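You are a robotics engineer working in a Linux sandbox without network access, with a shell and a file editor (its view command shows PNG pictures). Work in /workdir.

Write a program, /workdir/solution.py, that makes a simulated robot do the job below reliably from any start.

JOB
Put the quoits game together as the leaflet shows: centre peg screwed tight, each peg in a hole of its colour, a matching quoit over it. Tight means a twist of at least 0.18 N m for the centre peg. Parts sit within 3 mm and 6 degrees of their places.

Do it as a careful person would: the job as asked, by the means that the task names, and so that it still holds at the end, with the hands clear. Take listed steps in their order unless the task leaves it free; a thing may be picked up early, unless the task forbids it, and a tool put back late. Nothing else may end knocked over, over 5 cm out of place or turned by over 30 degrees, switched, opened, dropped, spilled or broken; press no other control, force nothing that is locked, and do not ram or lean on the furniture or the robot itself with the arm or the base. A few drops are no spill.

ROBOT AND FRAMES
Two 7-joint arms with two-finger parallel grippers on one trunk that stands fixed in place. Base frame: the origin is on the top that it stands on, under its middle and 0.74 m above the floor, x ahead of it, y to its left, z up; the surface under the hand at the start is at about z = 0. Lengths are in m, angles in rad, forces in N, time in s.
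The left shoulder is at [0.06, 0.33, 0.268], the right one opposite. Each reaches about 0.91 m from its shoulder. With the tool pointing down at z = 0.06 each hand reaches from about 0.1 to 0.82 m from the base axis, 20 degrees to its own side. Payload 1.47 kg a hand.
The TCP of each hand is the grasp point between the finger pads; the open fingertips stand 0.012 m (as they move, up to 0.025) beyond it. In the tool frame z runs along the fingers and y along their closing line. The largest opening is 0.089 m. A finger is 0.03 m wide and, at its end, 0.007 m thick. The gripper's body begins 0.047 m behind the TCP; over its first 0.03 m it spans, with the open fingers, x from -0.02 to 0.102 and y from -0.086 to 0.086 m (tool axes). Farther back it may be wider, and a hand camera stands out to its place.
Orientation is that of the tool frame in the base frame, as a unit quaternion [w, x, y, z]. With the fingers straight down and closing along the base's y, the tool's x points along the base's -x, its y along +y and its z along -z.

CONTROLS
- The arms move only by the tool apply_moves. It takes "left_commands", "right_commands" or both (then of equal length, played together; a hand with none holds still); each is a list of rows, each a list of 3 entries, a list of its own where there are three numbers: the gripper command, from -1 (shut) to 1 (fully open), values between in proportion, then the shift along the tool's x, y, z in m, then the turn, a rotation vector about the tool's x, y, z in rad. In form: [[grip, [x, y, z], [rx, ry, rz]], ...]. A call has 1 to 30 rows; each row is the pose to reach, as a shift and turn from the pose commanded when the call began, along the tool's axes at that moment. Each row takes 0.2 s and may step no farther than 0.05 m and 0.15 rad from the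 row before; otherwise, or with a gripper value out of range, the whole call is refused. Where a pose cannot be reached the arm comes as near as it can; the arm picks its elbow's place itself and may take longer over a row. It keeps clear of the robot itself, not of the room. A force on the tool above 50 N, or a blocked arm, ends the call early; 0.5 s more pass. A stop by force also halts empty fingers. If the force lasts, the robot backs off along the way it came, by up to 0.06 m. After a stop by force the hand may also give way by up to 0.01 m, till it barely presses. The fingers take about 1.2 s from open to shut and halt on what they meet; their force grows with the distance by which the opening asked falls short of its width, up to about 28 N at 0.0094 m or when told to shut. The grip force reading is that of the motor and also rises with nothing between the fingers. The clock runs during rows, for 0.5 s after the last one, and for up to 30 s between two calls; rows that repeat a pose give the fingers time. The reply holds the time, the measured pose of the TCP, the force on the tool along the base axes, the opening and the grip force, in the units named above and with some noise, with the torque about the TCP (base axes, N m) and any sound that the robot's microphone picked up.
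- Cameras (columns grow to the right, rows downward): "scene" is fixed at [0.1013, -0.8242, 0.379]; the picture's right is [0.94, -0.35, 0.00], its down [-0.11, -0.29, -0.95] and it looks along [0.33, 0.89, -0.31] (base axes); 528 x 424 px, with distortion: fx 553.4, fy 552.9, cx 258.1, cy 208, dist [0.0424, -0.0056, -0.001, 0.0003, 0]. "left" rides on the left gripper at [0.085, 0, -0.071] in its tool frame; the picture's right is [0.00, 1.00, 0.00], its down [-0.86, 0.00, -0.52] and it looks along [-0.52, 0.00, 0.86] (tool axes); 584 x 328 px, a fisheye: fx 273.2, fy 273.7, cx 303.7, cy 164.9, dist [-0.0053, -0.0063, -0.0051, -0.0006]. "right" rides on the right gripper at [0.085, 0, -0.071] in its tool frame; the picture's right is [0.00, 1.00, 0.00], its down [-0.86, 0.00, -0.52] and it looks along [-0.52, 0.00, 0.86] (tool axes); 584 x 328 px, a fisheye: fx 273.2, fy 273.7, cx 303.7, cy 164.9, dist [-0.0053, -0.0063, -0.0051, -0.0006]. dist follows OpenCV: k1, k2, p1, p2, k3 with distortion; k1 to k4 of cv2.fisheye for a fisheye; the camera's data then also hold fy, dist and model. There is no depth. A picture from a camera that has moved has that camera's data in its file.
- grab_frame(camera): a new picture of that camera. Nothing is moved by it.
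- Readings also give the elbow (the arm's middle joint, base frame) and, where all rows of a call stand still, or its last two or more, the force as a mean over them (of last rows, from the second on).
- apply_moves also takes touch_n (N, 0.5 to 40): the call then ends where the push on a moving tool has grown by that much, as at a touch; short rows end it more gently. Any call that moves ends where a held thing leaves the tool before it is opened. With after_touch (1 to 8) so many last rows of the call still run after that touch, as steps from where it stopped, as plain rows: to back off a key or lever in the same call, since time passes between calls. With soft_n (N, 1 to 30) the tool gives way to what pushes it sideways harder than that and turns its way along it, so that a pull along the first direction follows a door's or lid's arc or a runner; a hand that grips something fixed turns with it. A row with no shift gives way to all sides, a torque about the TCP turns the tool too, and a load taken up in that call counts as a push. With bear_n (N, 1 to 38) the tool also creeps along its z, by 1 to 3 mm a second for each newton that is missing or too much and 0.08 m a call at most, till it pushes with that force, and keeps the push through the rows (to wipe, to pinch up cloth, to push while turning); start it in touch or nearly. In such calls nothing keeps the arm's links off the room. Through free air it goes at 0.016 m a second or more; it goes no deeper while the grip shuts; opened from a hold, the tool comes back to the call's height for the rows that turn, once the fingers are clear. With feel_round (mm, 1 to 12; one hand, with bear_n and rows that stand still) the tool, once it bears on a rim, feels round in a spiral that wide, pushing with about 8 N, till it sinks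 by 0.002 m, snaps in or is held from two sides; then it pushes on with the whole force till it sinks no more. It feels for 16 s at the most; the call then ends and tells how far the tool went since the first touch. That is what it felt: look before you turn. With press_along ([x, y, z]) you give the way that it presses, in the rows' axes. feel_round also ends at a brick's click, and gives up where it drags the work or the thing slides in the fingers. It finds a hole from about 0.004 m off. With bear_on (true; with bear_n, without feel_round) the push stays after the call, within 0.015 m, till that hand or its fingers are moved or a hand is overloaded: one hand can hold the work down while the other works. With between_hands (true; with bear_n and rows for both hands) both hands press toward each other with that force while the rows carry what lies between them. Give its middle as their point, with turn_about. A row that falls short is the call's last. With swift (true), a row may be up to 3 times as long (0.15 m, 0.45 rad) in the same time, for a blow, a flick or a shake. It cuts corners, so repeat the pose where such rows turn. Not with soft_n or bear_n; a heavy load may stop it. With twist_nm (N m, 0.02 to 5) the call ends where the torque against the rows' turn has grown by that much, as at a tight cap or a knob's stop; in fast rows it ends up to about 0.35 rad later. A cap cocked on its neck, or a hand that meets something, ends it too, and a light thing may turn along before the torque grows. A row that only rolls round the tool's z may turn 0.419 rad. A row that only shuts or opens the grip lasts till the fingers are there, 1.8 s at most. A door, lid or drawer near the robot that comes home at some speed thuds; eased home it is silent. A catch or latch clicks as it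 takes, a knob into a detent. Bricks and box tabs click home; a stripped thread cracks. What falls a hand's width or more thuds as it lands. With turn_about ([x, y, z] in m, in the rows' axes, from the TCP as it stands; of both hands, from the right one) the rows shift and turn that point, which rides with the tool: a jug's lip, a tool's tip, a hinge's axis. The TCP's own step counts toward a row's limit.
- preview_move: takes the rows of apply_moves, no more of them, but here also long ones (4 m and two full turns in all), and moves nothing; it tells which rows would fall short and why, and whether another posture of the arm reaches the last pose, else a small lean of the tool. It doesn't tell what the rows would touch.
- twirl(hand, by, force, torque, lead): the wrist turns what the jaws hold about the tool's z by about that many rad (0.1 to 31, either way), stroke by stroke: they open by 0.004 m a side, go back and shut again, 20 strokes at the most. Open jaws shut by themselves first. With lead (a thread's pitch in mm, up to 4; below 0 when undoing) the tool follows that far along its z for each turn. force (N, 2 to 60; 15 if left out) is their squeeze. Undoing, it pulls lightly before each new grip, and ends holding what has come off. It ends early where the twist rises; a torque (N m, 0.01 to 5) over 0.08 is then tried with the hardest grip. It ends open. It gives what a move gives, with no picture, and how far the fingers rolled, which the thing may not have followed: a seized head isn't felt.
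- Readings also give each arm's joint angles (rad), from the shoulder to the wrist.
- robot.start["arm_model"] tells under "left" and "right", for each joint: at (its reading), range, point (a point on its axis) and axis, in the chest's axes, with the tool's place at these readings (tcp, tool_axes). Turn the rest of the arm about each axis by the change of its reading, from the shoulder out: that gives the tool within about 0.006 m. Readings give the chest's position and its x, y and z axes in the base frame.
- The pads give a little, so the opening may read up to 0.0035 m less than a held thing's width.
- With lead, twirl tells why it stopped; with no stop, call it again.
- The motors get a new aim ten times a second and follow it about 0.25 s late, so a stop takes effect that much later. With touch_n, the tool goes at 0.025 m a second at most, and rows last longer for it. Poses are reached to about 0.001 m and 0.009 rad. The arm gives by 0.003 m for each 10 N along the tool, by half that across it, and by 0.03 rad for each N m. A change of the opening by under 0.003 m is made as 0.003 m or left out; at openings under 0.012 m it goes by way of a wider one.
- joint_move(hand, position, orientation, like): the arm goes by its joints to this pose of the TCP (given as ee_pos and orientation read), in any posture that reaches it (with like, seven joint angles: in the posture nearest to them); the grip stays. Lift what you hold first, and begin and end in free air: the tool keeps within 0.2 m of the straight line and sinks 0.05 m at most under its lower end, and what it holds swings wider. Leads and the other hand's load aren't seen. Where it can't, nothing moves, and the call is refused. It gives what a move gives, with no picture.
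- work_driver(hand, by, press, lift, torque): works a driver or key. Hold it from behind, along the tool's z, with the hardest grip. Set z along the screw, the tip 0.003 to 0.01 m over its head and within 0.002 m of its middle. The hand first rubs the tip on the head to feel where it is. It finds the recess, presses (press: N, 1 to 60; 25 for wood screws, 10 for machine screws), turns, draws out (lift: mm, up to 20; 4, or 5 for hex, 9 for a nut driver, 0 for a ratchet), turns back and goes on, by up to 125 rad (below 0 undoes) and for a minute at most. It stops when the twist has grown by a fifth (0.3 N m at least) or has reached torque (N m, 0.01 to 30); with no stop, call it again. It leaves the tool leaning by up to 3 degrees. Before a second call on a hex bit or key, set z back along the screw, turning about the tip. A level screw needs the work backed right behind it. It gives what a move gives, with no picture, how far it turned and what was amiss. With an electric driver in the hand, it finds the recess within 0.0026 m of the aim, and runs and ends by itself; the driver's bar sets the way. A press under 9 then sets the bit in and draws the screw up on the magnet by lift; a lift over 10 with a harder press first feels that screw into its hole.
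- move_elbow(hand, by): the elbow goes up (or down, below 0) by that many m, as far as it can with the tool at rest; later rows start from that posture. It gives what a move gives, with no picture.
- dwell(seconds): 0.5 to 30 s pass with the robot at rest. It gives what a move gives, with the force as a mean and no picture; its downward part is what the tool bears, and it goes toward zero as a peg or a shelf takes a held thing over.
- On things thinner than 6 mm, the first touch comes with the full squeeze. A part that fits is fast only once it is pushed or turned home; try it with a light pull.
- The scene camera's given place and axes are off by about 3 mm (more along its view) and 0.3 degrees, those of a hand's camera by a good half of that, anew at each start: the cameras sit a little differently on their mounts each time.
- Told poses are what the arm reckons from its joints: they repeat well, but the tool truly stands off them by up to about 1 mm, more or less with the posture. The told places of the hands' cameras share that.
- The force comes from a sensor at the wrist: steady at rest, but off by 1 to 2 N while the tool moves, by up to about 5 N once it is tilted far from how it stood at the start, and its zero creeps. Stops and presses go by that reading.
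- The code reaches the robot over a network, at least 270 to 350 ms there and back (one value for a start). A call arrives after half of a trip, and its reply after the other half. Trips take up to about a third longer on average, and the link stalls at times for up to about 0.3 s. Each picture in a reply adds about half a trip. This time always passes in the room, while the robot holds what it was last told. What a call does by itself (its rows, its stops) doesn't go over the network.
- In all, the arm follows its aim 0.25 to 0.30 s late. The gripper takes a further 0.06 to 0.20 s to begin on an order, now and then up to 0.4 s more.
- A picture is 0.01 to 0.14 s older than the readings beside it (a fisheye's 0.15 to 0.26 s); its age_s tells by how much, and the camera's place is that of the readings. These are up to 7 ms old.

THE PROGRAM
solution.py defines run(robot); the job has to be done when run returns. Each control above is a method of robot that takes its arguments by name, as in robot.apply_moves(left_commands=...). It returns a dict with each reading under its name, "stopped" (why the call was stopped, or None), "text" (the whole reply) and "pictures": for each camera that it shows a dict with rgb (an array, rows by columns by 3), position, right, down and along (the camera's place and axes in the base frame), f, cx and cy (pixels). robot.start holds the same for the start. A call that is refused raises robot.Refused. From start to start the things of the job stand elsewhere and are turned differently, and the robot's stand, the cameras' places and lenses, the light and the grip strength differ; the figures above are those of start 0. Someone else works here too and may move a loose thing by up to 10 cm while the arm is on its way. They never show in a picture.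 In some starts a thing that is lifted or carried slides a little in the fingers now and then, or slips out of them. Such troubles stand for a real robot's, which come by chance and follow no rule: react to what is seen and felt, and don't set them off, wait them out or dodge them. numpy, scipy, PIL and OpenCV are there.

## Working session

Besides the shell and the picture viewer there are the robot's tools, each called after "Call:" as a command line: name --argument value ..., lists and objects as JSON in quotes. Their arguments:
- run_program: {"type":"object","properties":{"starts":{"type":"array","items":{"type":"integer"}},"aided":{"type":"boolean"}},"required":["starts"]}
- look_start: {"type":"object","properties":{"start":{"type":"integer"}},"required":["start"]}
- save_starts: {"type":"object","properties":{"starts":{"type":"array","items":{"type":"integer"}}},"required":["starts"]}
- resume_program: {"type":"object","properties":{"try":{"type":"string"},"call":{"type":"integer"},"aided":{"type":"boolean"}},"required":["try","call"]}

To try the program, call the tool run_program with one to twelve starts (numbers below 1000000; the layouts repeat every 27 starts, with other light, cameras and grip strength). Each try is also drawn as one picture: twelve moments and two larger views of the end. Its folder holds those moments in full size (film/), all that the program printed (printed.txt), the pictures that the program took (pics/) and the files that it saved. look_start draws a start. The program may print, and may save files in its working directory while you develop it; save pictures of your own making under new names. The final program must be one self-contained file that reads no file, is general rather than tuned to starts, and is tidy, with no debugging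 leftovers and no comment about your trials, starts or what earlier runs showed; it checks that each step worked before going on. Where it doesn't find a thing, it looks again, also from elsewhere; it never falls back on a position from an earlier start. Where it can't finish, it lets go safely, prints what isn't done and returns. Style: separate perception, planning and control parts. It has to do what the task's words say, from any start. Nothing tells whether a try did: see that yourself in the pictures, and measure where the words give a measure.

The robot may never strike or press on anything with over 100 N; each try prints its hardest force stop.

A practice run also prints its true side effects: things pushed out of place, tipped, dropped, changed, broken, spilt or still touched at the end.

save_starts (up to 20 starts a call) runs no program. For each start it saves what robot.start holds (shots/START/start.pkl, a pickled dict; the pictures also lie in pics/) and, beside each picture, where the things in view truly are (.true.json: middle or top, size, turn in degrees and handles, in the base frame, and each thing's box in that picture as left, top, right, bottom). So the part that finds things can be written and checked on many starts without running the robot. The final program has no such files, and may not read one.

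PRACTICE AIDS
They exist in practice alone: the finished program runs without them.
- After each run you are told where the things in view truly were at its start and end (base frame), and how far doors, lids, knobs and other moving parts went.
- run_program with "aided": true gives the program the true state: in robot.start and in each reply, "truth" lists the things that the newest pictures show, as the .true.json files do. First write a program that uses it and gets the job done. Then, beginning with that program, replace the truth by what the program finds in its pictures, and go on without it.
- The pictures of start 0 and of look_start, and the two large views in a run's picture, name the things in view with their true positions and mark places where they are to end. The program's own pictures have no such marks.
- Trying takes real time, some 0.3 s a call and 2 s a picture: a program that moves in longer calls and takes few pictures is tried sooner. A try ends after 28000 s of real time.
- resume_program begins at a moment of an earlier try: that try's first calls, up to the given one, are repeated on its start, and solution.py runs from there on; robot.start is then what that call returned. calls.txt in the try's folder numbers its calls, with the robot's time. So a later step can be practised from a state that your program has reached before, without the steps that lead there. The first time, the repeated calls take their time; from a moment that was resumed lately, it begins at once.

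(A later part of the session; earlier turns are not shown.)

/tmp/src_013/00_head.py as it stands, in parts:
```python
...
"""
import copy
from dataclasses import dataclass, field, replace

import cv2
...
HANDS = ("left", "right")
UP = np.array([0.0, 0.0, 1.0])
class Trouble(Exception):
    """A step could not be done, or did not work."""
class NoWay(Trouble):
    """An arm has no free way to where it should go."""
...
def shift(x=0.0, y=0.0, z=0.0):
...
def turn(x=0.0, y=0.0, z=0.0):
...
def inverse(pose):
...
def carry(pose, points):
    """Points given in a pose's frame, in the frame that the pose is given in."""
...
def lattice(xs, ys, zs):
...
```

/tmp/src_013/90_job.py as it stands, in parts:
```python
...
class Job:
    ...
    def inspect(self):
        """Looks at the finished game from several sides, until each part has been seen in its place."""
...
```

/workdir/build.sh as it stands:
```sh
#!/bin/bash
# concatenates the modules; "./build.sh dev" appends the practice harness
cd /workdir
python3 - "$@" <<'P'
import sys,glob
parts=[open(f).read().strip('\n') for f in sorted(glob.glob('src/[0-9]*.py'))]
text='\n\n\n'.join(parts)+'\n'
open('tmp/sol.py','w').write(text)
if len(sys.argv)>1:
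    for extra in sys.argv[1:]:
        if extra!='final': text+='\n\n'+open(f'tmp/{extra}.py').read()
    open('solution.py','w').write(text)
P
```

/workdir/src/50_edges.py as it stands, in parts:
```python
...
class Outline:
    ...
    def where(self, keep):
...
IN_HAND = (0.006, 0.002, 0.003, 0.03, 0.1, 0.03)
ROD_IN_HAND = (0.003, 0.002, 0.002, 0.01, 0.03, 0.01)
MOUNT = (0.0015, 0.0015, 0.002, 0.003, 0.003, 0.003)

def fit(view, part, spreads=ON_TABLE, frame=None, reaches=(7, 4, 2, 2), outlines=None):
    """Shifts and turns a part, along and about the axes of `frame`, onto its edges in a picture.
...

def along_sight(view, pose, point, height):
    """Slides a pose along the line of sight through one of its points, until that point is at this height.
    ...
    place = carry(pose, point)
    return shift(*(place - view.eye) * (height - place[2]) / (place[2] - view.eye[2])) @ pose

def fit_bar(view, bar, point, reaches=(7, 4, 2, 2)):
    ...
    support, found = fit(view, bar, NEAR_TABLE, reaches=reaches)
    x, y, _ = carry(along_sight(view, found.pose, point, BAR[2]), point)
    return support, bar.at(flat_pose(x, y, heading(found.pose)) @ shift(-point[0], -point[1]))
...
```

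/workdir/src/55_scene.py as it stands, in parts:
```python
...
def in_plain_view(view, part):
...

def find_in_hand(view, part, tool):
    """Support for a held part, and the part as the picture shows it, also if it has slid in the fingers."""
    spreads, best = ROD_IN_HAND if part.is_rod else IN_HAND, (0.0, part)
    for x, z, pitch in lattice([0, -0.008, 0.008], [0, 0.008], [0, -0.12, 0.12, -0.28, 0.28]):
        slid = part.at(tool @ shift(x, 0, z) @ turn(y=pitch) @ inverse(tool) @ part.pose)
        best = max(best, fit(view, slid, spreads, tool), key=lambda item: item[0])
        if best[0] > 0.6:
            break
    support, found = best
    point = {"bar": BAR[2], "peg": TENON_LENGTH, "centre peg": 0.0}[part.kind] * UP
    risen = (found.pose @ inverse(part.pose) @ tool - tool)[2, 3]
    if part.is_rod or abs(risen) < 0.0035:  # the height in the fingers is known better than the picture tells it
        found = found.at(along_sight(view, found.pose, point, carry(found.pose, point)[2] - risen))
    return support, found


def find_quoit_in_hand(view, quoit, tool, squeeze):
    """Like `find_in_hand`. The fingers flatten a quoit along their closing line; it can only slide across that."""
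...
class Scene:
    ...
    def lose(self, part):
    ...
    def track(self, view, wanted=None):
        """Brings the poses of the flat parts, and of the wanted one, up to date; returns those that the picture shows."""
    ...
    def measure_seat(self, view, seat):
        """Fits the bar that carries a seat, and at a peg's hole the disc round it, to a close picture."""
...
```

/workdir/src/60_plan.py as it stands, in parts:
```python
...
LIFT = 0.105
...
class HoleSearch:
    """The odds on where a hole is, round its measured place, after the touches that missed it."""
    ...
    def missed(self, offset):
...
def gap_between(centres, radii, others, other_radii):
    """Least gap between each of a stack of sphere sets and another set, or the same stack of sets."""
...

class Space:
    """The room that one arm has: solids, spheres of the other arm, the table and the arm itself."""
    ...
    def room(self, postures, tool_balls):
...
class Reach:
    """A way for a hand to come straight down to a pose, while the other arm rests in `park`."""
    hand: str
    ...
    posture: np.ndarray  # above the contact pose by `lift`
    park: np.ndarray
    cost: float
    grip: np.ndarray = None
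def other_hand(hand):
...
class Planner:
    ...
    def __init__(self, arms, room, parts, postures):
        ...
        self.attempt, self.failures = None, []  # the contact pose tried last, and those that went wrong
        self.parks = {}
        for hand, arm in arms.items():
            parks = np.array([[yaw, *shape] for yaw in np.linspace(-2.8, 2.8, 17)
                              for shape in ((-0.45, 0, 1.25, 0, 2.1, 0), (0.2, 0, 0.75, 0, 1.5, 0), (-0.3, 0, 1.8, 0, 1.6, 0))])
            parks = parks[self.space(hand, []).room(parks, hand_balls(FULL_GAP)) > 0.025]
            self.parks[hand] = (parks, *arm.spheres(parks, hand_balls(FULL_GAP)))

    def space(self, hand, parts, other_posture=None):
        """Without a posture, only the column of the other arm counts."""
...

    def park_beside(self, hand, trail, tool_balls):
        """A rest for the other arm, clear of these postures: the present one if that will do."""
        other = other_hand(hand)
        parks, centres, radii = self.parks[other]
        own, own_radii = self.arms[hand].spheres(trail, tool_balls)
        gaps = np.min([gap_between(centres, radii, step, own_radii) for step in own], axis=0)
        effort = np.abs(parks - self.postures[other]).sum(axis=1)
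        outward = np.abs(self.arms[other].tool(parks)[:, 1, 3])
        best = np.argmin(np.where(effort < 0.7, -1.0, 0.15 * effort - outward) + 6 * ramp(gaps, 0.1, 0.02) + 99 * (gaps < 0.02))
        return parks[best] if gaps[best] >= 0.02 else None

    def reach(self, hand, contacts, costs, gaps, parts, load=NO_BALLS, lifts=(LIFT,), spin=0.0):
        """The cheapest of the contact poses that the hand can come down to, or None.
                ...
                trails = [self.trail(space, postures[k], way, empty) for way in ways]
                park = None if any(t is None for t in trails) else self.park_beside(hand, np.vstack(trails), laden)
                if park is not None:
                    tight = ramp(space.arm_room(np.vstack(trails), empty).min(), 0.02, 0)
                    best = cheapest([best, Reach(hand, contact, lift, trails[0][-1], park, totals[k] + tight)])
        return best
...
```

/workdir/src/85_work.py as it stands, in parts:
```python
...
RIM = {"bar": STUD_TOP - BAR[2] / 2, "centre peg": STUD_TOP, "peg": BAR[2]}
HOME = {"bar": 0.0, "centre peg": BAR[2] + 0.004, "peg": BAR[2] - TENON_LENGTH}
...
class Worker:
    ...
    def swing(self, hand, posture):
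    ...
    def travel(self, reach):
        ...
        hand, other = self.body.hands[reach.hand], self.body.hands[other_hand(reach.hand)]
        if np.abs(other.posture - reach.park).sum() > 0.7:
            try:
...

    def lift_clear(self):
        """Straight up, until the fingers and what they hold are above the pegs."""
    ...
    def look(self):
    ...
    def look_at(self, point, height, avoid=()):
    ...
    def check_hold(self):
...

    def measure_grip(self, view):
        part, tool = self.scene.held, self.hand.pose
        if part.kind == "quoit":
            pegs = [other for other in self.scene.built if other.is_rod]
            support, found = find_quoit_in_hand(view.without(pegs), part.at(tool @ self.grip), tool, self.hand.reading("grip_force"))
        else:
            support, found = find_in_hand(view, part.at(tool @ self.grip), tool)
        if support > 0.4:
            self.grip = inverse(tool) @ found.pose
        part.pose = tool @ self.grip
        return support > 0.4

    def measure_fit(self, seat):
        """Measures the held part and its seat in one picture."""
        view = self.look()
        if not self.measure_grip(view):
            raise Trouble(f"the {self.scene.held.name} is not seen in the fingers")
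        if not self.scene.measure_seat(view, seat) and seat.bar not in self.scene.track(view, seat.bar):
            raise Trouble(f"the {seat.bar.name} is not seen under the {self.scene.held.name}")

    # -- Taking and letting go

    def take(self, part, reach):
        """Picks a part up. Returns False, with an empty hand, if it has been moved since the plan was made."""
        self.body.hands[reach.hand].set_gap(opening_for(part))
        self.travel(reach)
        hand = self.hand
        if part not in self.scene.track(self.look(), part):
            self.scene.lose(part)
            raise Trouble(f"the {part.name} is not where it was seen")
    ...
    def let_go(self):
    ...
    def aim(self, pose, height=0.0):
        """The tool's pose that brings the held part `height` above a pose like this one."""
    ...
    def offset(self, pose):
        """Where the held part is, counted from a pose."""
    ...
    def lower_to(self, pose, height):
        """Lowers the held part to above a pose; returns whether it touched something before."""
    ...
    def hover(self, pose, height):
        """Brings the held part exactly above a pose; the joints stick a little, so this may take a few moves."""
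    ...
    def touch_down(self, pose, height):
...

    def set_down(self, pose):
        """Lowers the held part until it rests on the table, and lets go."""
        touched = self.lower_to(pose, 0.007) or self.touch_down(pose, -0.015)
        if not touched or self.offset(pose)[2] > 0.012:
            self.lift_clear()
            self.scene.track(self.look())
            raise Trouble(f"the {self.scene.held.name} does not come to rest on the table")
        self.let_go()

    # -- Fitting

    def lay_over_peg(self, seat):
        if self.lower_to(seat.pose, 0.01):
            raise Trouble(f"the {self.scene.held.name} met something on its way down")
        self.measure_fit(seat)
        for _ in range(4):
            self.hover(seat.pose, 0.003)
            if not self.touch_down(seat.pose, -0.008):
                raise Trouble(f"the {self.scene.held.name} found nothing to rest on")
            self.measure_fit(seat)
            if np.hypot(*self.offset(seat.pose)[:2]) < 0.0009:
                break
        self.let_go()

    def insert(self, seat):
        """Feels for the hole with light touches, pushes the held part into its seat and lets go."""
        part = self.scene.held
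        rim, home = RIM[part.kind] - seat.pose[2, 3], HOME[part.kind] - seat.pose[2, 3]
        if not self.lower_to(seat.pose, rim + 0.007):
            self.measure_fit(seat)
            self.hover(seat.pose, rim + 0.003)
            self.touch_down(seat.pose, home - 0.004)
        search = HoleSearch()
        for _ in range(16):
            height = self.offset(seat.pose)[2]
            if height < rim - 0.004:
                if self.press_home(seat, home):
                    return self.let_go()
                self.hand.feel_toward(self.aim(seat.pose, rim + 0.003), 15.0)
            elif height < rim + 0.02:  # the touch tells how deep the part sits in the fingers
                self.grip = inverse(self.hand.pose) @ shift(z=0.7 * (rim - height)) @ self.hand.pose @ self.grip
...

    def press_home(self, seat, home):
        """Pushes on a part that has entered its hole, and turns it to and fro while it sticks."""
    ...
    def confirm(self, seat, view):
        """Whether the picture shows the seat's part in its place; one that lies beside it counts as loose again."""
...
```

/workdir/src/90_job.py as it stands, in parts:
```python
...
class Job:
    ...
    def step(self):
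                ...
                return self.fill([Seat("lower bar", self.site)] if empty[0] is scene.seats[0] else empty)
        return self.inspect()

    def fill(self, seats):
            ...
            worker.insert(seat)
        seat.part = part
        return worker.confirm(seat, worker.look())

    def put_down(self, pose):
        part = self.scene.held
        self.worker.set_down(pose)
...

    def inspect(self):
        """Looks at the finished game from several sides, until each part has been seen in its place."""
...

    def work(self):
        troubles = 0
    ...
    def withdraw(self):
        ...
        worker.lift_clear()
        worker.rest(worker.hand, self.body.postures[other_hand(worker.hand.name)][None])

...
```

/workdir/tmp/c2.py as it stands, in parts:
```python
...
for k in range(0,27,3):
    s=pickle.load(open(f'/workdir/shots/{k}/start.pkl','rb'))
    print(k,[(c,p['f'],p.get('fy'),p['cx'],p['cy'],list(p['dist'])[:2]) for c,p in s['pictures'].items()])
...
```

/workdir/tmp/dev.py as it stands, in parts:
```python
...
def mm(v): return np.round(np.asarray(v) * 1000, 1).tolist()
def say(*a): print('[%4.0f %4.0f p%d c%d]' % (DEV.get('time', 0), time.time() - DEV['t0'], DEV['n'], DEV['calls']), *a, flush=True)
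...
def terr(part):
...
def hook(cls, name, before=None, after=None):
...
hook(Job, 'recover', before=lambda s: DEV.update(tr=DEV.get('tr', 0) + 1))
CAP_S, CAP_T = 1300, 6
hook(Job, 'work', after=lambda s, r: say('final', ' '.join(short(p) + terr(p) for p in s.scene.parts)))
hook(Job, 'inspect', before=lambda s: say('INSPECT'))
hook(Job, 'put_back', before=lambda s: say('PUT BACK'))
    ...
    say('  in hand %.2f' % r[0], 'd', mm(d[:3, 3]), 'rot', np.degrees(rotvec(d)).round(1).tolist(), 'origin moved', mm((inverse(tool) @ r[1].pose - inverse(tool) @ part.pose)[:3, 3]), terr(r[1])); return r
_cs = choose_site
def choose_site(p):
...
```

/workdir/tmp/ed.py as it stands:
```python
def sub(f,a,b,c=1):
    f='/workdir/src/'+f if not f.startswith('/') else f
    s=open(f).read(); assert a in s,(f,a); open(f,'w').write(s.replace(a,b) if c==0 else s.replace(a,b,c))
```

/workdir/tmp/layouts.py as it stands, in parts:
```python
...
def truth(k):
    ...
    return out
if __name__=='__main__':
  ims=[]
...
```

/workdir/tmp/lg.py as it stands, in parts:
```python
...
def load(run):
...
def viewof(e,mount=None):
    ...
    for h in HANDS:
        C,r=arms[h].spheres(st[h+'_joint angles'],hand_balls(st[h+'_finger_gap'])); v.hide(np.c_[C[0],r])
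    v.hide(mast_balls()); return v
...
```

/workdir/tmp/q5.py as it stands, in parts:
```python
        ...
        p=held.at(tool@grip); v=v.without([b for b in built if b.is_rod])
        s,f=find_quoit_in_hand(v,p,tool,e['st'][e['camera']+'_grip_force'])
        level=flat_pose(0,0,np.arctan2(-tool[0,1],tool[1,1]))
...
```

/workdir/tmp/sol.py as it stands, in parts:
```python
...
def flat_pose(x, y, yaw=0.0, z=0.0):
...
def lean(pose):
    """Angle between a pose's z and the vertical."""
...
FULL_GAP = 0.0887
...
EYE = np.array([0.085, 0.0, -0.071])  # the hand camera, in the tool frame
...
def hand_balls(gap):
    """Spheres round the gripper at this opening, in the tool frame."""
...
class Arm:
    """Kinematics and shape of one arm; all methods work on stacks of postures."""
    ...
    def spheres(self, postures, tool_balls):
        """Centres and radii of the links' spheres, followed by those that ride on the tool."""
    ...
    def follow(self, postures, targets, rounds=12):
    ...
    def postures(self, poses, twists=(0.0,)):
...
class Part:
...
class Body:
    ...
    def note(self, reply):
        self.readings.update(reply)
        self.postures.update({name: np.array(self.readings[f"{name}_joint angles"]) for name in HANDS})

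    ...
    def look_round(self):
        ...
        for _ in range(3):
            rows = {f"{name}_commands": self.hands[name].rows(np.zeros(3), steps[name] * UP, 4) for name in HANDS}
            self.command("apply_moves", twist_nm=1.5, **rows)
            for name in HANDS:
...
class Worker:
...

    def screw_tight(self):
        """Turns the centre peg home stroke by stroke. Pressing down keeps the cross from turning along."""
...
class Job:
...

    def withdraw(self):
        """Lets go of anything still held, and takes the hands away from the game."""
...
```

```bash
cd /workdir/tmp; python3 - <<'P'
from ed import sub
sub('50_edges.py',"ROD_IN_HAND = (0.003, 0.002, 0.002, 0.01, 0.03, 0.01)\n","ROD_IN_HAND = (0.003, 0.002, 0.003, 0, 0, 0)\n")
sub('50_edges.py','''def along_sight(view, pose, point, height):''','''def along_sight(eye, pose, point, height):''')
sub('50_edges.py','''    return shift(*(place - view.eye) * (height - place[2]) / (place[2] - view.eye[2])) @ pose''','''    return shift(*(place - eye) * (height - place[2]) / (place[2] - eye[2])) @ pose''')
sub('50_edges.py',"along_sight(view, found.pose","along_sight(view.eye, found.pose")
s=open('../src/55_scene.py').read()
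a=s.index('def find_in_hand'); b=s.index('def find_quoit_in_hand')
s=s[:a]+'''def find_in_hand(view, part, tool):
    """Support for a held part, and the part as the picture shows it, also if it has slid in the fingers."""
    spreads = ROD_IN_HAND if part.is_rod else IN_HAND
    support, found = fit(view, part, spreads, tool)
    if support < 0.6:
        fits = [fit(view, part.at(tool @ shift(x, 0, z) @ turn(y=pitch) @ inverse(tool) @ part.pose), spreads, tool)
                for x, z, pitch in lattice([0, -0.008, 0.008], [0, 0.008], [0, -0.08, 0.08, -0.17, 0.17, -0.3, 0.3])]
        support, found = max([(support, found)] + [item for item in fits if item[0] > support + 0.15], key=lambda item: item[0])
    point = {"bar": BAR[2], "peg": TENON_LENGTH, "centre peg": 0.0}[part.kind] * UP
    risen = (found.pose @ inverse(part.pose) @ tool - tool)[2, 3]
    if abs(risen) < 0.004:  # the height in the fingers is known better than the picture tells it
        found = found.at(along_sight(view.eye, found.pose, point, carry(found.pose, point)[2] - risen))
    return support, found


'''+s[b:]
open('../src/55_scene.py','w').write(s)

# ---- parks
sub('60_plan.py','''        self.parks = {}
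        for hand, arm in arms.items():
            parks = np.array([[yaw, *shape] for yaw in np.linspace(-2.8, 2.8, 17)
                              for shape in ((-0.45, 0, 1.25, 0, 2.1, 0), (0.2, 0, 0.75, 0, 1.5, 0), (-0.3, 0, 1.8, 0, 1.6, 0))])
            parks = parks[self.space(hand, []).room(parks, hand_balls(FULL_GAP)) > 0.025]
            self.parks[hand] = (parks, *arm.spheres(parks, hand_balls(FULL_GAP)))
''','''        self.parks = {hand: np.vstack([self.parks_of(hand, shape) for shape in PARK_SHAPES]) for hand in HANDS}

    def parks_of(self, hand, shape):
        """Rests of one shape to which the arm can turn freely from above the table."""
        arm = self.arms[hand]
        parks = np.array([[yaw, *shape] for yaw in np.linspace(-2.8, 2.8, 33)])
        runs, _ = ndimage.label(self.space(hand, []).room(parks, hand_balls(FULL_GAP)) > 0.025)
        distances = np.linalg.norm(arm.tool(parks)[:, :3, 3] - self.room.table[:3, 3], axis=1)
        return parks[(runs > 0) & (runs == runs[np.argmin(distances + 9 * (runs == 0))])]
''')
sub('60_plan.py','''    def park_beside(self, hand, trail, tool_balls):
        """A rest for the other arm, clear of these postures: the present one if that will do."""
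        other = other_hand(hand)
        parks, centres, radii = self.parks[other]
        own, own_radii = self.arms[hand].spheres(trail, tool_balls)
        gaps = np.min([gap_between(centres, radii, step, own_radii) for step in own], axis=0)
        effort = np.abs(parks - self.postures[other]).sum(axis=1)
        outward = np.abs(self.arms[other].tool(parks)[:, 1, 3])
        best = np.argmin(np.where(effort < 0.7, -1.0, 0.15 * effort - outward) + 6 * ramp(gaps, 0.1, 0.02) + 99 * (gaps < 0.02))
        return parks[best] if gaps[best] >= 0.02 else None
''','''    def parks_beside(self, hand, trail, tool_balls):
        """Rests for the other arm that are clear of these postures, the best first: its present one, if that will do."""
        other = other_hand(hand)
        arm, parks = self.arms[other], self.parks[other]
        own, own_radii = self.arms[hand].spheres(trail, tool_balls)
        centres, radii = arm.spheres(parks, hand_balls(FULL_GAP))
        gaps = np.min([gap_between(centres, radii, step, own_radii) for step in own], axis=0)
        effort = np.abs(parks - self.postures[other]).sum(axis=1)
        costs = 0.15 * effort - np.abs(arm.tool(parks)[:, 1, 3]) - 0.5 * (effort < AT_REST) + 6 * ramp(gaps, 0.1, 0.02)
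        return [parks[k] for k in np.argsort(costs) if gaps[k] > 0.02]
''')
sub('60_plan.py','''                park = None if any(t is None for t in trails) else self.park_beside(hand, np.vstack(trails), laden)
                if park is not None:
''','''                parks = all(trail is not None for trail in trails) and self.parks_beside(hand, np.vstack(trails), laden)
                if parks:
''')
sub('60_plan.py',"trails[0][-1], park, totals","trails[0][-1], parks, totals")
sub('60_plan.py',"while the other arm rests in `park`.","while the other arm rests in one of `parks`.")
sub('60_plan.py',"    park: np.ndarray\n","    parks: list\n")
sub('60_plan.py','''class Space:''','''PARK_SHAPES = ((-0.45, 0, 1.25, 0, 2.1, 0), (0.2, 0, 0.75, 0, 1.5, 0), (-0.3, 0, 1.8, 0, 1.6, 0))  # joints 2 to 7
AT_REST = 0.15  # an arm whose joints are this close to a rest, in all, stays as it is


class Space:''')
s=open('../src/85_work.py').read()
a=s.index('        if np.abs(other.posture - reach.park)'); b=s.index('    def lift_clear')
s=s[:a]+'''        try:
            self.rest(other, reach.parks)
        except NoWay:
            way = np.linspace(other.posture, reach.parks[0], 5)
            self.rest(hand, self.planner.parks_beside(other.name, way, hand_balls(FULL_GAP)))
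            self.rest(other, reach.parks)
        self.hand = hand
        self.planner.attempt = reach.contact
        self.swing(hand, reach.posture)

    def rest(self, hand, parks):
        for park in parks[:9:3]:
            with suppress(NoWay):
                if np.abs(hand.posture - park).sum() > AT_REST:
                    self.swing(hand, park)
                return
        raise NoWay(f"the {hand.name} arm finds no way to a rest")

'''+s[b:]
a=s.index('    def measure_grip'); b=s.index('    # -- Taking and letting go')
s=s[:a]+'''    def measure_grip(self, view):
        """Finds the held part in a picture; returns whether it shows there."""
        tool, part = self.hand.pose, self.scene.held
        part.pose = tool @ self.grip
        if part.kind == "quoit":
            view = view.without([other for other in self.scene.built if other.is_rod])
            support, found = find_quoit_in_hand(view, part, tool, self.hand.reading("grip_force"))
        else:
            support, found = find_in_hand(view, part, tool)
        seen = support > (0.28 if part.kind == "quoit" else 0.4)
        if seen:
            self.grip, part.pose = inverse(tool) @ found.pose, found.pose
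        return seen

    def measure_fit(self, seat):
        """Measures the seat close up, and the held part too, unless it is a peg, which doesn't show against its disc."""
        view, part = self.look(), self.scene.held
        part.pose = self.hand.pose @ self.grip
        if part.kind != "peg":
            self.measure_grip(view)
        if not self.scene.measure_seat(view, seat) and seat.bar not in self.scene.track(view, seat.bar):
            raise Trouble(f"the {seat.bar.name} is not seen under the {part.name}")

    def correct_depth(self, height):
        """Takes a touch as the measure of how deep the held part sits in the fingers: it is at this height."""
        tool = self.hand.pose
        self.grip = inverse(tool) @ along_sight(carry(tool, EYE), tool @ self.grip, np.zeros(3), height)

'''+s[b:]
a=s.index('    def set_down'); b=s.index('    def press_home')
s=s[:a]+'''    def set_down(self, pose):
        """Lowers the held part until it rests on the table, and lets go."""
        touched = self.lower_to(pose, 0.007) or self.touch_down(pose, -0.03)
        if not touched or self.offset(pose)[2] > (0.03 if self.scene.held.is_rod else 0.012):
            self.lift_clear()
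            self.scene.track(self.look())
            raise Trouble(f"the {self.scene.held.name} does not come to rest on the table")
        self.correct_depth(pose[2, 3])
        self.let_go()

    # -- Fitting

    def lay_over_peg(self, seat):
        """Lowers the held quoit onto the bar, and lets go once it lies round the peg's axis."""
        if self.lower_to(seat.pose, 0.012) and self.offset(seat.pose)[2] > 0.025:
            raise Trouble(f"the {self.scene.held.name} met something on its way down")
        self.measure_fit(seat)
        for _ in range(3):
            self.hover(seat.pose, 0.004)
            if not self.touch_down(seat.pose, -0.008):
                raise Trouble(f"the {self.scene.held.name} found nothing to rest on")
            self.correct_depth(seat.pose[2, 3])
            self.measure_fit(seat)
            if np.hypot(*self.offset(seat.pose)[:2]) < 0.001:
                break
        self.let_go()

    def insert(self, seat):
        """Brings the held part into its seat and lets go. After a few misses it is lifted and measured anew."""
        search = HoleSearch()
        for _ in range(5):
            if self.feel_for_hole(seat, search):
                return self.let_go()
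            self.hand.feel_toward(shift(z=LIFT - self.offset(seat.pose)[2]) @ self.hand.pose, 15.0)
            self.check_hold()
            self.measure_grip(self.look())
            self.hand.move(self.aim(seat.pose, LIFT))
        raise Trouble(f"the {self.scene.held.name} does not go into its place")

    def feel_for_hole(self, seat, search):
        """A few light touches round the hole; returns whether the held part has gone all the way in."""
        kind, level = self.scene.held.kind, seat.pose[2, 3]
        rim, home = RIM[kind] - level, HOME[kind] - level
        if self.lower_to(seat.pose, rim + 0.007):
            if self.offset(seat.pose)[2] > rim + 0.025:
                raise Trouble(f"the {self.scene.held.name} met something on its way down")
            self.correct_depth(RIM[kind])
            return False
        self.measure_fit(seat)
        for _ in range(4):
            target = shift(*search.best()) @ seat.pose
            self.hover(target, rim + 0.003)
            self.touch_down(target, home - 0.004)
            height = self.offset(seat.pose)[2]
            if height < rim - 0.004:
                return self.press_home(seat, home)
            self.correct_depth(RIM[kind] + 0.3 * (height - rim))
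            if height > rim + 0.002:
                break
            self.measure_fit(seat)
            search.missed(self.offset(seat.pose)[:2])
        return False

'''+s[b:]
open('../src/85_work.py','w').write(s)
sub('00_head.py',"import copy\n","import copy\nfrom contextlib import suppress\n")
sub('90_job.py','''        seat.part = part
        return worker.confirm(seat, worker.look())
''','''        seat.part = part
        if not worker.confirm(seat, worker.look()):
            self.verify([seat])
        return None
''')
sub('90_job.py',"        return self.inspect()\n","        self.verify(scene.seats)\n        self.inspected = True\n        return None\n")
s=open('../src/90_job.py').read()
a=s.index('    def inspect'); b=s.index('    def work')
s=s[:a]+'''    def verify(self, seats):
        """Looks from several sides, until the part of each of these seats has been seen in its place."""
        scene, eyes, unseen = self.scene, [], list(seats)
        for _ in range(3 + len(seats) // 3):
            view = unseen and self.worker.look_at(unseen[0].pose[:3, 3], 0.27, eyes)
            if not view:
                break
            eyes.append(view.eye)
            scene.track(view)
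            unseen = [seat for seat in unseen if not (in_plain_view(view, seat.part) and self.worker.confirm(seat, view))]
        for seat in unseen:
            if seat in scene.seats[3:] or not self.tight:
                scene.lose(seat.part)
                seat.part = None
        if unseen:
            raise Trouble("not seen in place: " + ", ".join(seat.name for seat in unseen))

'''+s[b:]
s=s.replace('''        worker.rest(worker.hand, self.body.postures[other_hand(worker.hand.name)][None])''','''        other = other_hand(worker.hand.name)
        worker.rest(worker.hand, self.planner.parks_beside(other, self.body.postures[other], hand_balls(FULL_GAP)))''')
open('../src/90_job.py','w').write(s)
sub('/workdir/tmp/dev.py',"hook(Job, 'inspect', before=lambda s: say('INSPECT'))","hook(Job, 'verify', before=lambda s, seats: say('VERIFY', len(seats)))")
sub('/workdir/tmp/dev.py',"_cs = choose_site","""_fq = find_quoit_in_hand
def find_quoit_in_hand(view, part, tool, f):
    r = _fq(view, part, tool, f); say('  in hand %.2f' % r[0], 'moved', mm((r[1].pose - part.pose)[:3, 3]), terr(r[1])); return r
_cs = choose_site""")
sub('/workdir/tmp/dev.py',"CAP_S, CAP_T = 1300, 6","CAP_S, CAP_T = 1700, 7")
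P
cd ..; ./build.sh; sed -n 1,40p tmp/dbg.py
```

```text
import sys,pickle,time; sys.path.insert(0,'/workdir/tmp')
from t2 import *
def tpart(t):
    n=t['name'];c=np.array(t['centre']);yaw=np.radians(t['yaw'])
    if 'bar' in n: return Part('bar','red' if 'lower' in n else 'blue',flat_pose(c[0],c[1],yaw,t['foot_top_z'][0]))
    if 'quoit' in n: return Part('quoit',n.split()[0],shift(c[0],c[1],c[2]-.007))
    if 'holder' in n: return Part('holder','brown',flat_pose(c[0],c[1],yaw))
    if n=='leaflet': return None
    p=Part('centre peg','yellow',shift()) if 'centre' in n else Part('peg',n.split()[0],shift())
    return p.at(lying_pose(p,c[0],c[1],yaw) if t['tilt']>60 else shift(c[0],c[1],c[2]-p.rod[1]/2))
def draw(view,parts,S=4,pad=15,reach=2):
    im=cv2.resize(view.rgb[...,::-1].astype(np.uint8),None,fx=S,fy=S,interpolation=cv2.INTER_CUBIC)
    im=(255*(im/255.)**0.7).astype(np.uint8); U=[]
    for p in parts:
        e=match_part(view,p,reach); uv=view.project(carry(p.pose,e.points)); U.append(uv)
        for a,b,w in zip(uv,e.found,e.weights):
            cv2.circle(im,tuple(np.round((a+.5)*S-.5).astype(int)),1,(255,255,255),-1)
            if w>.2: cv2.circle(im,tuple(np.round((b+.5)*S-.5).astype(int)),1,(0,255,0),-1)
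    U=np.vstack(U)
    if not len(U): return im[:50,:50]
    lo=np.maximum(U.min(0)-pad,0).astype(int)*S; hi=(U.max(0)+pad).astype(int)*S
    return im[lo[1]:hi[1],lo[0]:hi[0]]
def fitin(im,w=500,h=420):
    s=min(w/im.shape[1],h/im.shape[0]); return cv2.resize(im,None,fx=s,fy=s,interpolation=cv2.INTER_AREA if s<1 else cv2.INTER_CUBIC)
def toolof(st,h):
    T=shift(*st[h+'_ee_pos']);w,x,y,z=st[h+'_orientation'];T[:3,:3]=Rotation.from_quat([x,y,z,w]).as_matrix();return T
```

```bash
cd /workdir/tmp; python3 - <<'P'
from ed import sub
sub('85_work.py','''        self.correct_depth(pose[2, 3])
        self.let_go()
''','''        self.grip = inverse(self.hand.pose) @ shift(z=-self.offset(pose)[2]) @ self.hand.pose @ self.grip
        self.let_go()
''')
P
cat > kin.py <<'P'
# kinematic dry run of the whole job with perfect perception
import os; os.environ['OMP_NUM_THREADS']='1'; os.environ['OPENBLAS_NUM_THREADS']='1'
import sys,pickle,time,json,glob,traceback; sys.path.insert(0,'/workdir/tmp'); os.chdir('/workdir')
import sol; from sol import *
from layouts import truth
np.set_printoptions(suppress=True, linewidth=200, legacy='1.25')
def tpart(t):
    n=t['name'];c=np.array(t['centre']);yaw=np.radians(t['yaw'])
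    if 'bar' in n: return Part('bar','red' if 'lower' in n else 'blue',flat_pose(c[0],c[1],yaw))
    if 'quoit' in n: return Part('quoit',n.split()[0],shift(c[0],c[1]))
    if 'holder' in n: return Part('holder','brown',flat_pose(c[0],c[1],yaw))
    if n=='leaflet': return None
    p=Part('centre peg','yellow',shift()) if 'centre' in n else Part('peg',n.split()[0],shift())
    return p.at(lying_pose(p,c[0],c[1],yaw) if t['tilt']>60 else shift(c[0],c[1],c[2]-p.rod[1]/2))
def setup(k):
    st=pickle.load(open(f'shots/{k}/start.pkl','rb')); T=truth(k)
    parts=[p for p in map(tpart,T) if p]
    if not any(p.kind=='holder' for p in parts):
        P=np.array([p.middle for p in parts if p.kind=='peg']); d=P[0]-P[1]; parts.append(Part('holder','brown',flat_pose(*P.mean(0)[:2],np.arctan2(d[1],d[0]))))
    rooms=pickle.load(open('tmp/rooms.pkl','rb')) if os.path.exists('tmp/rooms.pkl') else {}
    if k in rooms: room=Room(*rooms[k])
    else:
        t=[t for t in T if t['name']=='leaflet'][0]; yaw=np.radians(t['yaw'])
        if np.array([-np.sin(yaw),np.cos(yaw)])@(np.array(t['centre'][:2])-np.mean([p.middle[:2] for p in parts],0))<0: yaw+=np.pi
        leaf=flat_pose(*t['centre'][:2],yaw); ty=np.round(yaw/(np.pi/4))*np.pi/4
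        room=Room(flat_pose(*t['centre'][:2],ty)@shift(0,.11-.407),np.array([.62,.407]),leaf)
    return st,room,parts
class Fake:
    class Refused(Exception): pass
    def __init__(s,st):
        s.start=st; s.arms={h:Arm(st,h) for h in HANDS}; s.q={h:np.array(st[h+'_joint angles']) for h in HANDS}; s.gap={h:FULL_GAP for h in HANDS}; s.job=None; s.legs=0; s.travel=0; s.strokes=0; s.worst=1
    def reply(s,stopped=None):
        r={'stopped':stopped}
        for h in HANDS:
            T=s.arms[h].tool(s.q[h])[0]
            r.update({h+'_ee_pos':T[:3,3],h+'_orientation':np.roll(Rotation.from_matrix(T[:3,:3]).as_quat(),1),h+'_joint angles':s.q[h].copy(),h+'_finger_gap':s.gap[h],h+'_grip_force':25,h+'_moment':[0,0,0]})
        return r
    def joint_move(s,hand,position,orientation,like):
        s.legs+=1; s.travel+=np.abs(np.array(like)-s.q[hand]).max(); s.q[hand]=np.array(like); return s.reply()
    def apply_moves(s,**k):
        stopped=None
        for h in HANDS:
            rows=k.get(h+'_commands')
            if not rows: continue
            T0=s.arms[h].tool(s.q[h])[0]; w=s.job and s.job.worker
            g=rows[-1][0]; s.gap[h]=(g+1)/2*FULL_GAP if g>-1 else s.closing
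            for _,d,r in rows:
                T=T0@shift(*d)@turn(*r)
                if w and s.job.scene.held and 'touch_n' in k and T[2,3]<T0[2,3]:
                    z=(T@w.grip)[2,3]
                    if z<s.floor: T=shift(z=s.floor-z)@T; stopped='touch'
                (q,),miss=s.arms[h].follow(s.q[h],T); s.q[h]=q
                if miss[0]>.002: print('   !! row falls short',h,miss.round(3)); break
                if stopped: break
            if w:
                if not s.arms[h].within_limits(s.q[h],0): print('   !! limit',h,s.q[h].round(2))
                room=w.planner.space(h,[],s.q[other_hand(h)]).room(s.q[h],hand_balls(s.gap[h]))[0]
                if room<-.003: print('   !! room',h,room.round(3))
            if 'twist_nm' in k and w: s.strokes+=1; stopped='twist' if s.strokes>2 else None
        return s.reply(stopped)
class FV:
    def __init__(s,eye): s.eye=eye
V='-v' in sys.argv
def dry(k,jitter=None):
    st,room,parts=setup(k); R=Fake(st)
    def survey(body):
        sc=Scene(room); body.look_round()
        for p in parts:
            q=[q for q in sc.missing if (q.kind,q.colour)==(p.kind,p.colour)]
            if q: q[0].pose=p.pose; sc.missing.remove(q[0]); sc.parts.append(q[0])
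        return sc,[]
    sol.survey=survey; sol.in_plain_view=lambda v,p:True
    Body.view=lambda s,c,p=None:FV(carry(s.hands[c].pose,EYE))
    Scene.track=lambda s,v,w=None:list(s.parts); Scene.measure_seat=lambda s,v,seat:True
    def mg(s,v): s.scene.held.pose=s.hand.pose@s.grip; return True
    Worker.measure_grip=mg; Worker.tighten=lambda s:.28
    def confirm(s,seat,v): seat.part.pose=seat.pose; return True
    Worker.confirm=confirm
    log=[]
    def take(s,p,r): R.closing=WIDTH[p.kind]; log.append(''.join(w[0] for w in p.name.split())+':'+r.hand[0]+'%.0f'%np.degrees(np.pi-lean(r.contact))); V and print(log[-1],p.middle.round(3)); return O['take'](s,p,r)
    def bring(s,seats): R.floor=seats[0].pose[2,3]+.004*(seats[0].name=='centre peg' and bool(seats[0].bar)); log[-1]+='*'*(not seats[0].bar); return O['bring'](s,seats)
    def screw(s): R.closing=.026; return O['screw_tight'](s)
    Worker.take,Worker.bring,Worker.screw_tight=take,bring,screw
    t=time.process_time(); job=Job(R); R.job=job
    if job.scene.missing and set(job.scene.missing)-{job.scene.holder}: print(k,'incomplete truth',[p.name for p in job.scene.missing]); return
    job.work()
    try: job.withdraw()
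    except Trouble as e: print('withdraw',e)
    print(k,'cpu %.0f legs %d travel %.0f'%(time.process_time()-t,R.legs,R.travel),'parks',[len(job.planner.parks[h]) for h in HANDS],'site',None if job.site is None else job.site[:2,3].round(2),' '.join(log),'UNDONE '+str(job.undone()) if job.undone() else 'ok',flush=True)
O={n:getattr(Worker,n) for n in ('take','bring','screw_tight')}
if __name__=='__main__':
    for k in [int(a) for a in sys.argv[1:] if a!='-v']:
        try: dry(k)
        except Exception: print(k,traceback.format_exc())
P
cat > mkrooms.py <<'P'
import sys,pickle,glob,os,re; sys.path.insert(0,'/workdir/tmp')
R=pickle.load(open('/workdir/tmp/rooms.pkl','rb')) if os.path.exists('/workdir/tmp/rooms.pkl') else {}
for f in sorted(glob.glob('/workdir/runs/*/log.pkl')):
    k=int(re.search(r'start(\d+)',f).group(1))%27; run=int(f.split('/')[-2][:3])
    if run==10 and k not in R:
        os.chdir('/workdir'); from t2 import *
        L=pickle.load(open(f,'rb')); r=find_room(ColourMap([mkview(s,p) for c,s,p in L],(0.25,0),0.95,0.004)); R[k]=(r.table,r.half_size,r.leaflet)
    elif run>10 and k not in R:
        L=pickle.load(open(f,'rb')); r=[e['room'] for e in L if e.get('room')]
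        if r: R[k]=r[0]
pickle.dump(R,open('/workdir/tmp/rooms.pkl','wb')); print(sorted(R))
P
cd ..; ./build.sh; python3 tmp/mkrooms.py; (python3 tmp/kin.py 2 > /tmp/k1.txt 2>&1 &) ; python3 tmp/kin.py 9; cat /tmp/k1.txt
```

```text
9 cpu 19 legs 55 travel 58 parks [78, 23] site [ 0.3  -0.07] lb:l0* ub:l22 cp:l45* cp:l0 rp:l0 bp:l0 rp:l0 bp:l0 rq:l50 bq:r50 bq:l50 rq:l50 ok
2 cpu 17 legs 65 travel 68 parks [78, 25] site [0.27 0.02] lb:r0* ub:l0 cp:r45* cp:l0 bp:l0 rp:l0 bp:l0 rp:l0 bq:r50 rq:r50 rq:r50 bq:l50 okTraceback (most recent call last):
  File "/workdir/tmp/mkrooms.py", line 7, in <module>
    L=pickle.load(open(f,'rb')); r=find_room(ColourMap([mkview(s,p) for c,s,p in L],(0.25,0),0.95,0.004)); R[k]=(r.table,r.half_size,r.leaflet)
                                                        ~~~~~~^^^^^
  File "/workdir/tmp/t2.py", line 10, in mkview
    C,r=arms[h].spheres(st[h+'_joint angles'],hand_balls(st[h+'_finger_gap'])); v.hide(C[0],r)
                                                                                ~~~~~~^^^^^^^^
TypeError: View.hide() takes 2 positional arguments but 3 were given
```

```bash
cd /workdir; sed -i 's/v.hide(C\[0\],r)/v.hide(np.c_[C[0],r])/' tmp/t2.py; grep -n "hide" tmp/t2.py | cut -c1-200; python3 tmp/mkrooms.py; (python3 tmp/kin.py 0 1 2 3 4 5 6 7 8 9 10 11 12 13 > /tmp/k1.txt 2>&1 &) ; python3 tmp/kin.py 14 15 16 17 18 19 20 21 22 23 24 25 26 > /tmp/k2.txt 2>&1; sleep 45; cat /tmp/k1.txt /tmp/k2.txt | cut -c1-260
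```

```text
10:        C,r=arms[h].spheres(st[h+'_joint angles'],hand_balls(st[h+'_finger_gap'])); v.hide(np.c_[C[0],r])
11:    v.hide(MAST[:,:3],MAST[:,3]); return v
0 cpu 23 legs 56 travel 60 parks [78, 78] site [ 0.52 -0.4 ] lb:r0* ub:r0 cp:r35* cp:r0 bp:r0 rp:r0 rp:r18 bp:r18 bq:r50 rq:r50 rq:r50 bq:r50 ok
1 cpu 19 legs 47 travel 41 parks [78, 78] site [0.5  0.57] lb:l0* ub:l22 cp:l45* cp:l0 bp:l0 rp:l0 rp:l0 bp:l0 rq:l50 bq:l50 rq:l50 bq:l50 ok
2 cpu 16 legs 65 travel 68 parks [78, 25] site [0.27 0.02] lb:r0* ub:l0 cp:r45* cp:l0 bp:l0 rp:l0 bp:l0 rp:l0 bq:r50 rq:r50 rq:r50 bq:l50 ok
3 Traceback (most recent call last):
  File "/workdir/tmp/kin.py", line 93, in <module>
    try: dry(k)
         ~~~^^^
  File "/workdir/tmp/kin.py", line 65, in dry
    st,room,parts=setup(k); R=Fake(st)
                  ~~~~~^^^
  File "/workdir/tmp/kin.py", line 23, in setup
    t=[t for t in T if t['name']=='leaflet'][0]; yaw=np.radians(t['yaw'])
      ~~~~~~~~~~~~~~~~~~~~~~~~~~~~~~~~~~~~~~^^^
IndexError: list index out of range

Trouble: the right arm finds no free way
4 cpu 226 legs 194 travel 33 parks [78, 78] site [ 0.35 -0.07] lb:l0* ub:r0 ub:r0 rq:l50* bq:r50* bq:r50* bq:r50* bq:r50* bq:r50* bq:r50* bq:r50* bq:r50* bq:r50* bq:r50* bq:r50* bq:r50* bq:r50* bq:r50* bq:r50* bq:r50* bq:r50* bq:r50* bq:r50* bq:r50* bq:r50* bq
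14 cpu 21 legs 50 travel 54 parks [78, 78] site [0.12 0.77] lb:l0* ub:l40 cp:l55* cp:l0 bp:l0 rp:l0 rp:l0 bp:l0 bq:l50 bq:l50 rq:l50 rq:l50 ok
15 cpu 28 legs 61 travel 57 parks [59, 59] site [0.37 0.6 ] lb:l22* ub:l22 cp:r0* cp:l0 bp:l18 rp:l18 rp:l18 bp:l18 rq:l50 rq:l50 bq:l50 bq:l50 ok
16 Traceback (most recent call last):
  File "/workdir/tmp/kin.py", line 93, in <module>
    try: dry(k)
         ~~~^^^
  File "/workdir/tmp/kin.py", line 65, in dry
    st,room,parts=setup(k); R=Fake(st)
                  ~~~~~^^^
  File "/workdir/tmp/kin.py", line 23, in setup
    t=[t for t in T if t['name']=='leaflet'][0]; yaw=np.radians(t['yaw'])
      ~~~~~~~~~~~~~~~~~~~~~~~~~~~~~~~~~~~~~~^^^
IndexError: list index out of range

17 cpu 25 legs 63 travel 62 parks [78, 25] site [ 0.27 -0.17] lb:l0* ub:l22 cp:l35* cp:l0 bp:l0 rp:l0 bp:l0 rp:l0 rq:l50 bq:l50 bq:r50 rq:l50 ok
18 cpu 16 legs 49 travel 42 parks [78, 25] site [0.47 0.22] lb:r0* ub:l0 cp:l45* cp:l0 bp:l0 rp:l0 rp:l0 bp:l0 rq:r50 bq:l50 rq:l50 bq:l50 ok
19 cpu 22 legs 56 travel 53 parks [78, 78] site [0.4  0.08] lb:l0* ub:l0 cp:l45* cp:l0 rp:l0 rp:l0 bp:l0 bp:r0 rq:r50 bq:r50 rq:r50 bq:r50 ok
20 cpu 20 legs 50 travel 50 parks [78, 22] site [0.45 0.25] lb:r0* ub:l0 cp:l0* cp:l0 rp:l0 bp:l0 rp:l0 bp:l0 rq:r50 bq:l50 bq:l50 rq:l50 ok
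21 cpu 18 legs 63 travel 60 parks [78, 78] site [0.3  0.02] rq:r50* ub:r0 cp:l45* cp:l0 bp:l0 bp:r0 rp:l0 rp:l0 rq:r50 bq:r50 rq:r50 bq:l50 ok
22 cpu 24 legs 75 travel 62 parks [78, 78] site [ 0.32 -0.05] rq:l50* lb:l22* ub:l22 cp:r45* cp:r0 bp:l0 rp:l0 rp:l0 bp:l0 rq:l50 bq:l50 bq:r50 rq:l50 ok
23 cpu 25 legs 54 travel 57 parks [78, 78] site [0.35 0.02] bq:r50* lb:r0* ub:l22 cp:l0* cp:l0 bp:l0 rp:l0 rp:l0 bp:l0 rq:l50 bq:l50 rq:l50 bq:l50 ok
24 cpu 18 legs 51 travel 51 parks [78, 25] site [ 0.27 -0.  ] lb:r0* ub:l0 cp:l45* cp:l0 rp:l0 bp:l0 rp:l0 bp:l0 bq:r50 rq:r50 rq:r50 bq:l50 ok
25 cpu 21 legs 67 travel 65 parks [78, 78] site [ 0.32 -0.03] rq:r50* lb:r0* ub:l0 cp:r45* cp:r0 bp:r0 rp:r0 rp:r18 bp:l0 bq:l50 rq:l50 bq:r50 rq:r50 ok
26 cpu 27 legs 63 travel 58 parks [78, 78] site [0.3  0.07] lb:r0* ub:l22 cp:r45* cp:r0 bp:l0 rp:l0 rp:l0 bp:l0 bq:l50 rq:l50 rq:l50 bq:r50 okTraceback (most recent call last):
  File "/workdir/tmp/mkrooms.py", line 7, in <module>
    L=pickle.load(open(f,'rb')); r=find_room(ColourMap([mkview(s,p) for c,s,p in L],(0.25,0),0.95,0.004)); R[k]=(r.table,r.half_size,r.leaflet)
                                                        ~~~~~~^^^^^
  File "/workdir/tmp/t2.py", line 11, in mkview
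    v.hide(MAST[:,:3],MAST[:,3]); return v
    ~~~~~~^^^^^^^^^^^^^^^^^^^^^^
TypeError: View.hide() takes 2 positional arguments but 3 were given
```

```bash
cd /workdir; pkill -f kin.py; sed -i 's/v.hide(MAST\[:,:3\],MAST\[:,3\])/v.hide(mast_balls())/' tmp/t2.py; python3 tmp/mkrooms.py; cat /tmp/k1.txt | cut -c1-260 | grep -v "^ \|^$" | tail -12
```

```text
Trouble: the left arm finds no free way
Trouble: the left arm finds no free way
Trouble: the left arm finds no free way
Trouble: the left arm finds no free way
Trouble: the left arm finds no free way
Trouble: the left arm finds no free way
Trouble: the left arm finds no free way
withdraw the left arm finds no way to a rest
10 cpu 92 legs 68 travel 62 parks [78, 21] site [ 0.22 -0.03] lb:r0* ub:l22 cp:l45* cp:l0 bp:l0 rp:l0 rp:l0 bp:l0 rq:r50 bq:r50 bq:l50 rq:l50 rq:l50 rq:l50 rq:l50 rq:l50*** rq:l50 rq:l50* rq:l50* rq:l50* rq:l50* rq:l50* rq:l50* rq:l50* rq:l50* rq:l50* UNDONE [
11 cpu 11 legs 58 travel 46 parks [8, 78] site [ 0.55 -0.15] lb:r0* ub:l0 cp:r45* cp:r0 rp:r0 rp:r0 bp:r0 bp:r0 rq:r50 bq:l50 rq:r50 bq:r50 ok
12 cpu 20 legs 66 travel 64 parks [78, 23] site [ 0.27 -0.  ] rq:r50* lb:r0* ub:l22 cp:l45* cp:l0 bp:l0 rp:l0 bp:l0 rp:l0 bq:r50 rq:r50 bq:l50 rq:l50 ok
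13 cpu 123 legs 191 travel 23 parks [61, 61] site [0.15 0.7 ] lb:l22* ub:l22 bq:r50* bq:r50* bq:r50* bq:r50* bq:r50* bq:r50* bq:r50* bq:r50* bq:r50* bq:r50* bq:r50* bq:r50* bq:r50* bq:r50* bq:r50* bq:r50* bq:r50* bq:r50* bq:r50* bq:r50* bq:r50* bq:r50* bq:r50*Traceback (most recent call last):
  File "/workdir/tmp/mkrooms.py", line 9, in <module>
    L=pickle.load(open(f,'rb')); r=[e['room'] for e in L if e.get('room')]
                                                            ^^^^^
AttributeError: 'tuple' object has no attribute 'get'
```

```bash
cd /workdir; sed -i 's/elif run>10 and k not in R/elif run>11 and k not in R/' tmp/mkrooms.py; python3 tmp/mkrooms.py; cat /tmp/k1.txt | cut -c1-230 | grep -v "^ \|^$\|Trace\|IndexE" | uniq -c | head -30
```

```text
[2, 3, 5, 7, 8, 9, 11, 15, 16, 20, 21, 23]
      1 0 cpu 23 legs 56 travel 60 parks [78, 78] site [ 0.52 -0.4 ] lb:r0* ub:r0 cp:r35* cp:r0 bp:r0 rp:r0 rp:r18 bp:r18 bq:r50 rq:r50 rq:r50 bq:r50 ok
      1 1 cpu 19 legs 47 travel 41 parks [78, 78] site [0.5  0.57] lb:l0* ub:l22 cp:l45* cp:l0 bp:l0 rp:l0 rp:l0 bp:l0 rq:l50 bq:l50 rq:l50 bq:l50 ok
      1 2 cpu 16 legs 65 travel 68 parks [78, 25] site [0.27 0.02] lb:r0* ub:l0 cp:r45* cp:l0 bp:l0 rp:l0 bp:l0 rp:l0 bq:r50 rq:r50 rq:r50 bq:l50 ok
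      1 Trouble: the right arm finds no free way
      1 4 cpu 226 legs 194 travel 33 parks [78, 78] site [ 0.35 -0.07] lb:l0* ub:r0 ub:r0 rq:l50* bq:r50* bq:r50* bq:r50* bq:r50* bq:r50* bq:r50* bq:r50* bq:r50* bq:r50* bq:r50* bq:r50* bq:r50* bq:r50* bq:r50* bq:r50* bq:r50* bq:r50* bq:r
     17 Trouble: the left arm finds no free way
      1 5 cpu 77 legs 36 travel 42 parks [78, 25] site [0.52 0.6 ] lb:l0* ub:l0 cp:l45* cp:l0 bp:l0 rp:l0 rp:l0 bp:l0 rq:l50 bq:l50 bq:l50 rq:l50 rq:l50 rq:l50 rq:l50 rq:l50 rq:l50 rq:l50 rq:l50 rq:l50 rq:l50 rq:l50 rq:l50 rq:l50 rq:l50 r
      1 6 cpu 17 legs 53 travel 57 parks [78, 78] site [ 0.42 -0.03] lb:r0* ub:l22 cp:l45* cp:l0 bp:l0 rp:l0 bp:l0 rp:l0 rq:l50 bq:l50 bq:r50 rq:r50 ok
      1 7 cpu 19 legs 46 travel 51 parks [78, 78] site [0.45 0.65] lb:l22* ub:l22 cp:l45* cp:l0 bp:l0 rp:l0 rp:l18 bp:l18 rq:l50 bq:l50 rq:l50 bq:l50 ok
      1 8 cpu 17 legs 73 travel 67 parks [23, 78] site [0.3  0.12] lb:r0* ub:l22 cp:l35* cp:l0 bp:r0 bp:r0 rp:l0 rp:r0 rq:r50 bq:r50 bq:l50 rq:r50 ok
      1 9 cpu 18 legs 55 travel 58 parks [78, 23] site [ 0.3  -0.07] lb:l0* ub:l22 cp:l45* cp:l0 rp:l0 bp:l0 rp:l0 bp:l0 rq:l50 bq:r50 bq:l50 rq:l50 ok
     17 Trouble: the left arm finds no free way
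      1 withdraw the left arm finds no way to a rest
      1 10 cpu 92 legs 68 travel 62 parks [78, 21] site [ 0.22 -0.03] lb:r0* ub:l22 cp:l45* cp:l0 bp:l0 rp:l0 rp:l0 bp:l0 rq:r50 bq:r50 bq:l50 rq:l50 rq:l50 rq:l50 rq:l50 rq:l50*** rq:l50 rq:l50* rq:l50* rq:l50* rq:l50* rq:l50* rq:l50* rq
      1 11 cpu 11 legs 58 travel 46 parks [8, 78] site [ 0.55 -0.15] lb:r0* ub:l0 cp:r45* cp:r0 rp:r0 rp:r0 bp:r0 bp:r0 rq:r50 bq:l50 rq:r50 bq:r50 ok
      1 12 cpu 20 legs 66 travel 64 parks [78, 23] site [ 0.27 -0.  ] rq:r50* lb:r0* ub:l22 cp:l45* cp:l0 bp:l0 rp:l0 bp:l0 rp:l0 bq:r50 rq:r50 bq:l50 rq:l50 ok
      1 13 cpu 123 legs 191 travel 23 parks [61, 61] site [0.15 0.7 ] lb:l22* ub:l22 bq:r50* bq:r50* bq:r50* bq:r50* bq:r50* bq:r50* bq:r50* bq:r50* bq:r50* bq:r50* bq:r50* bq:r50* bq:r50* bq:r50* bq:r50* bq:r50* bq:r50* bq:r50* bq:r50* b
```

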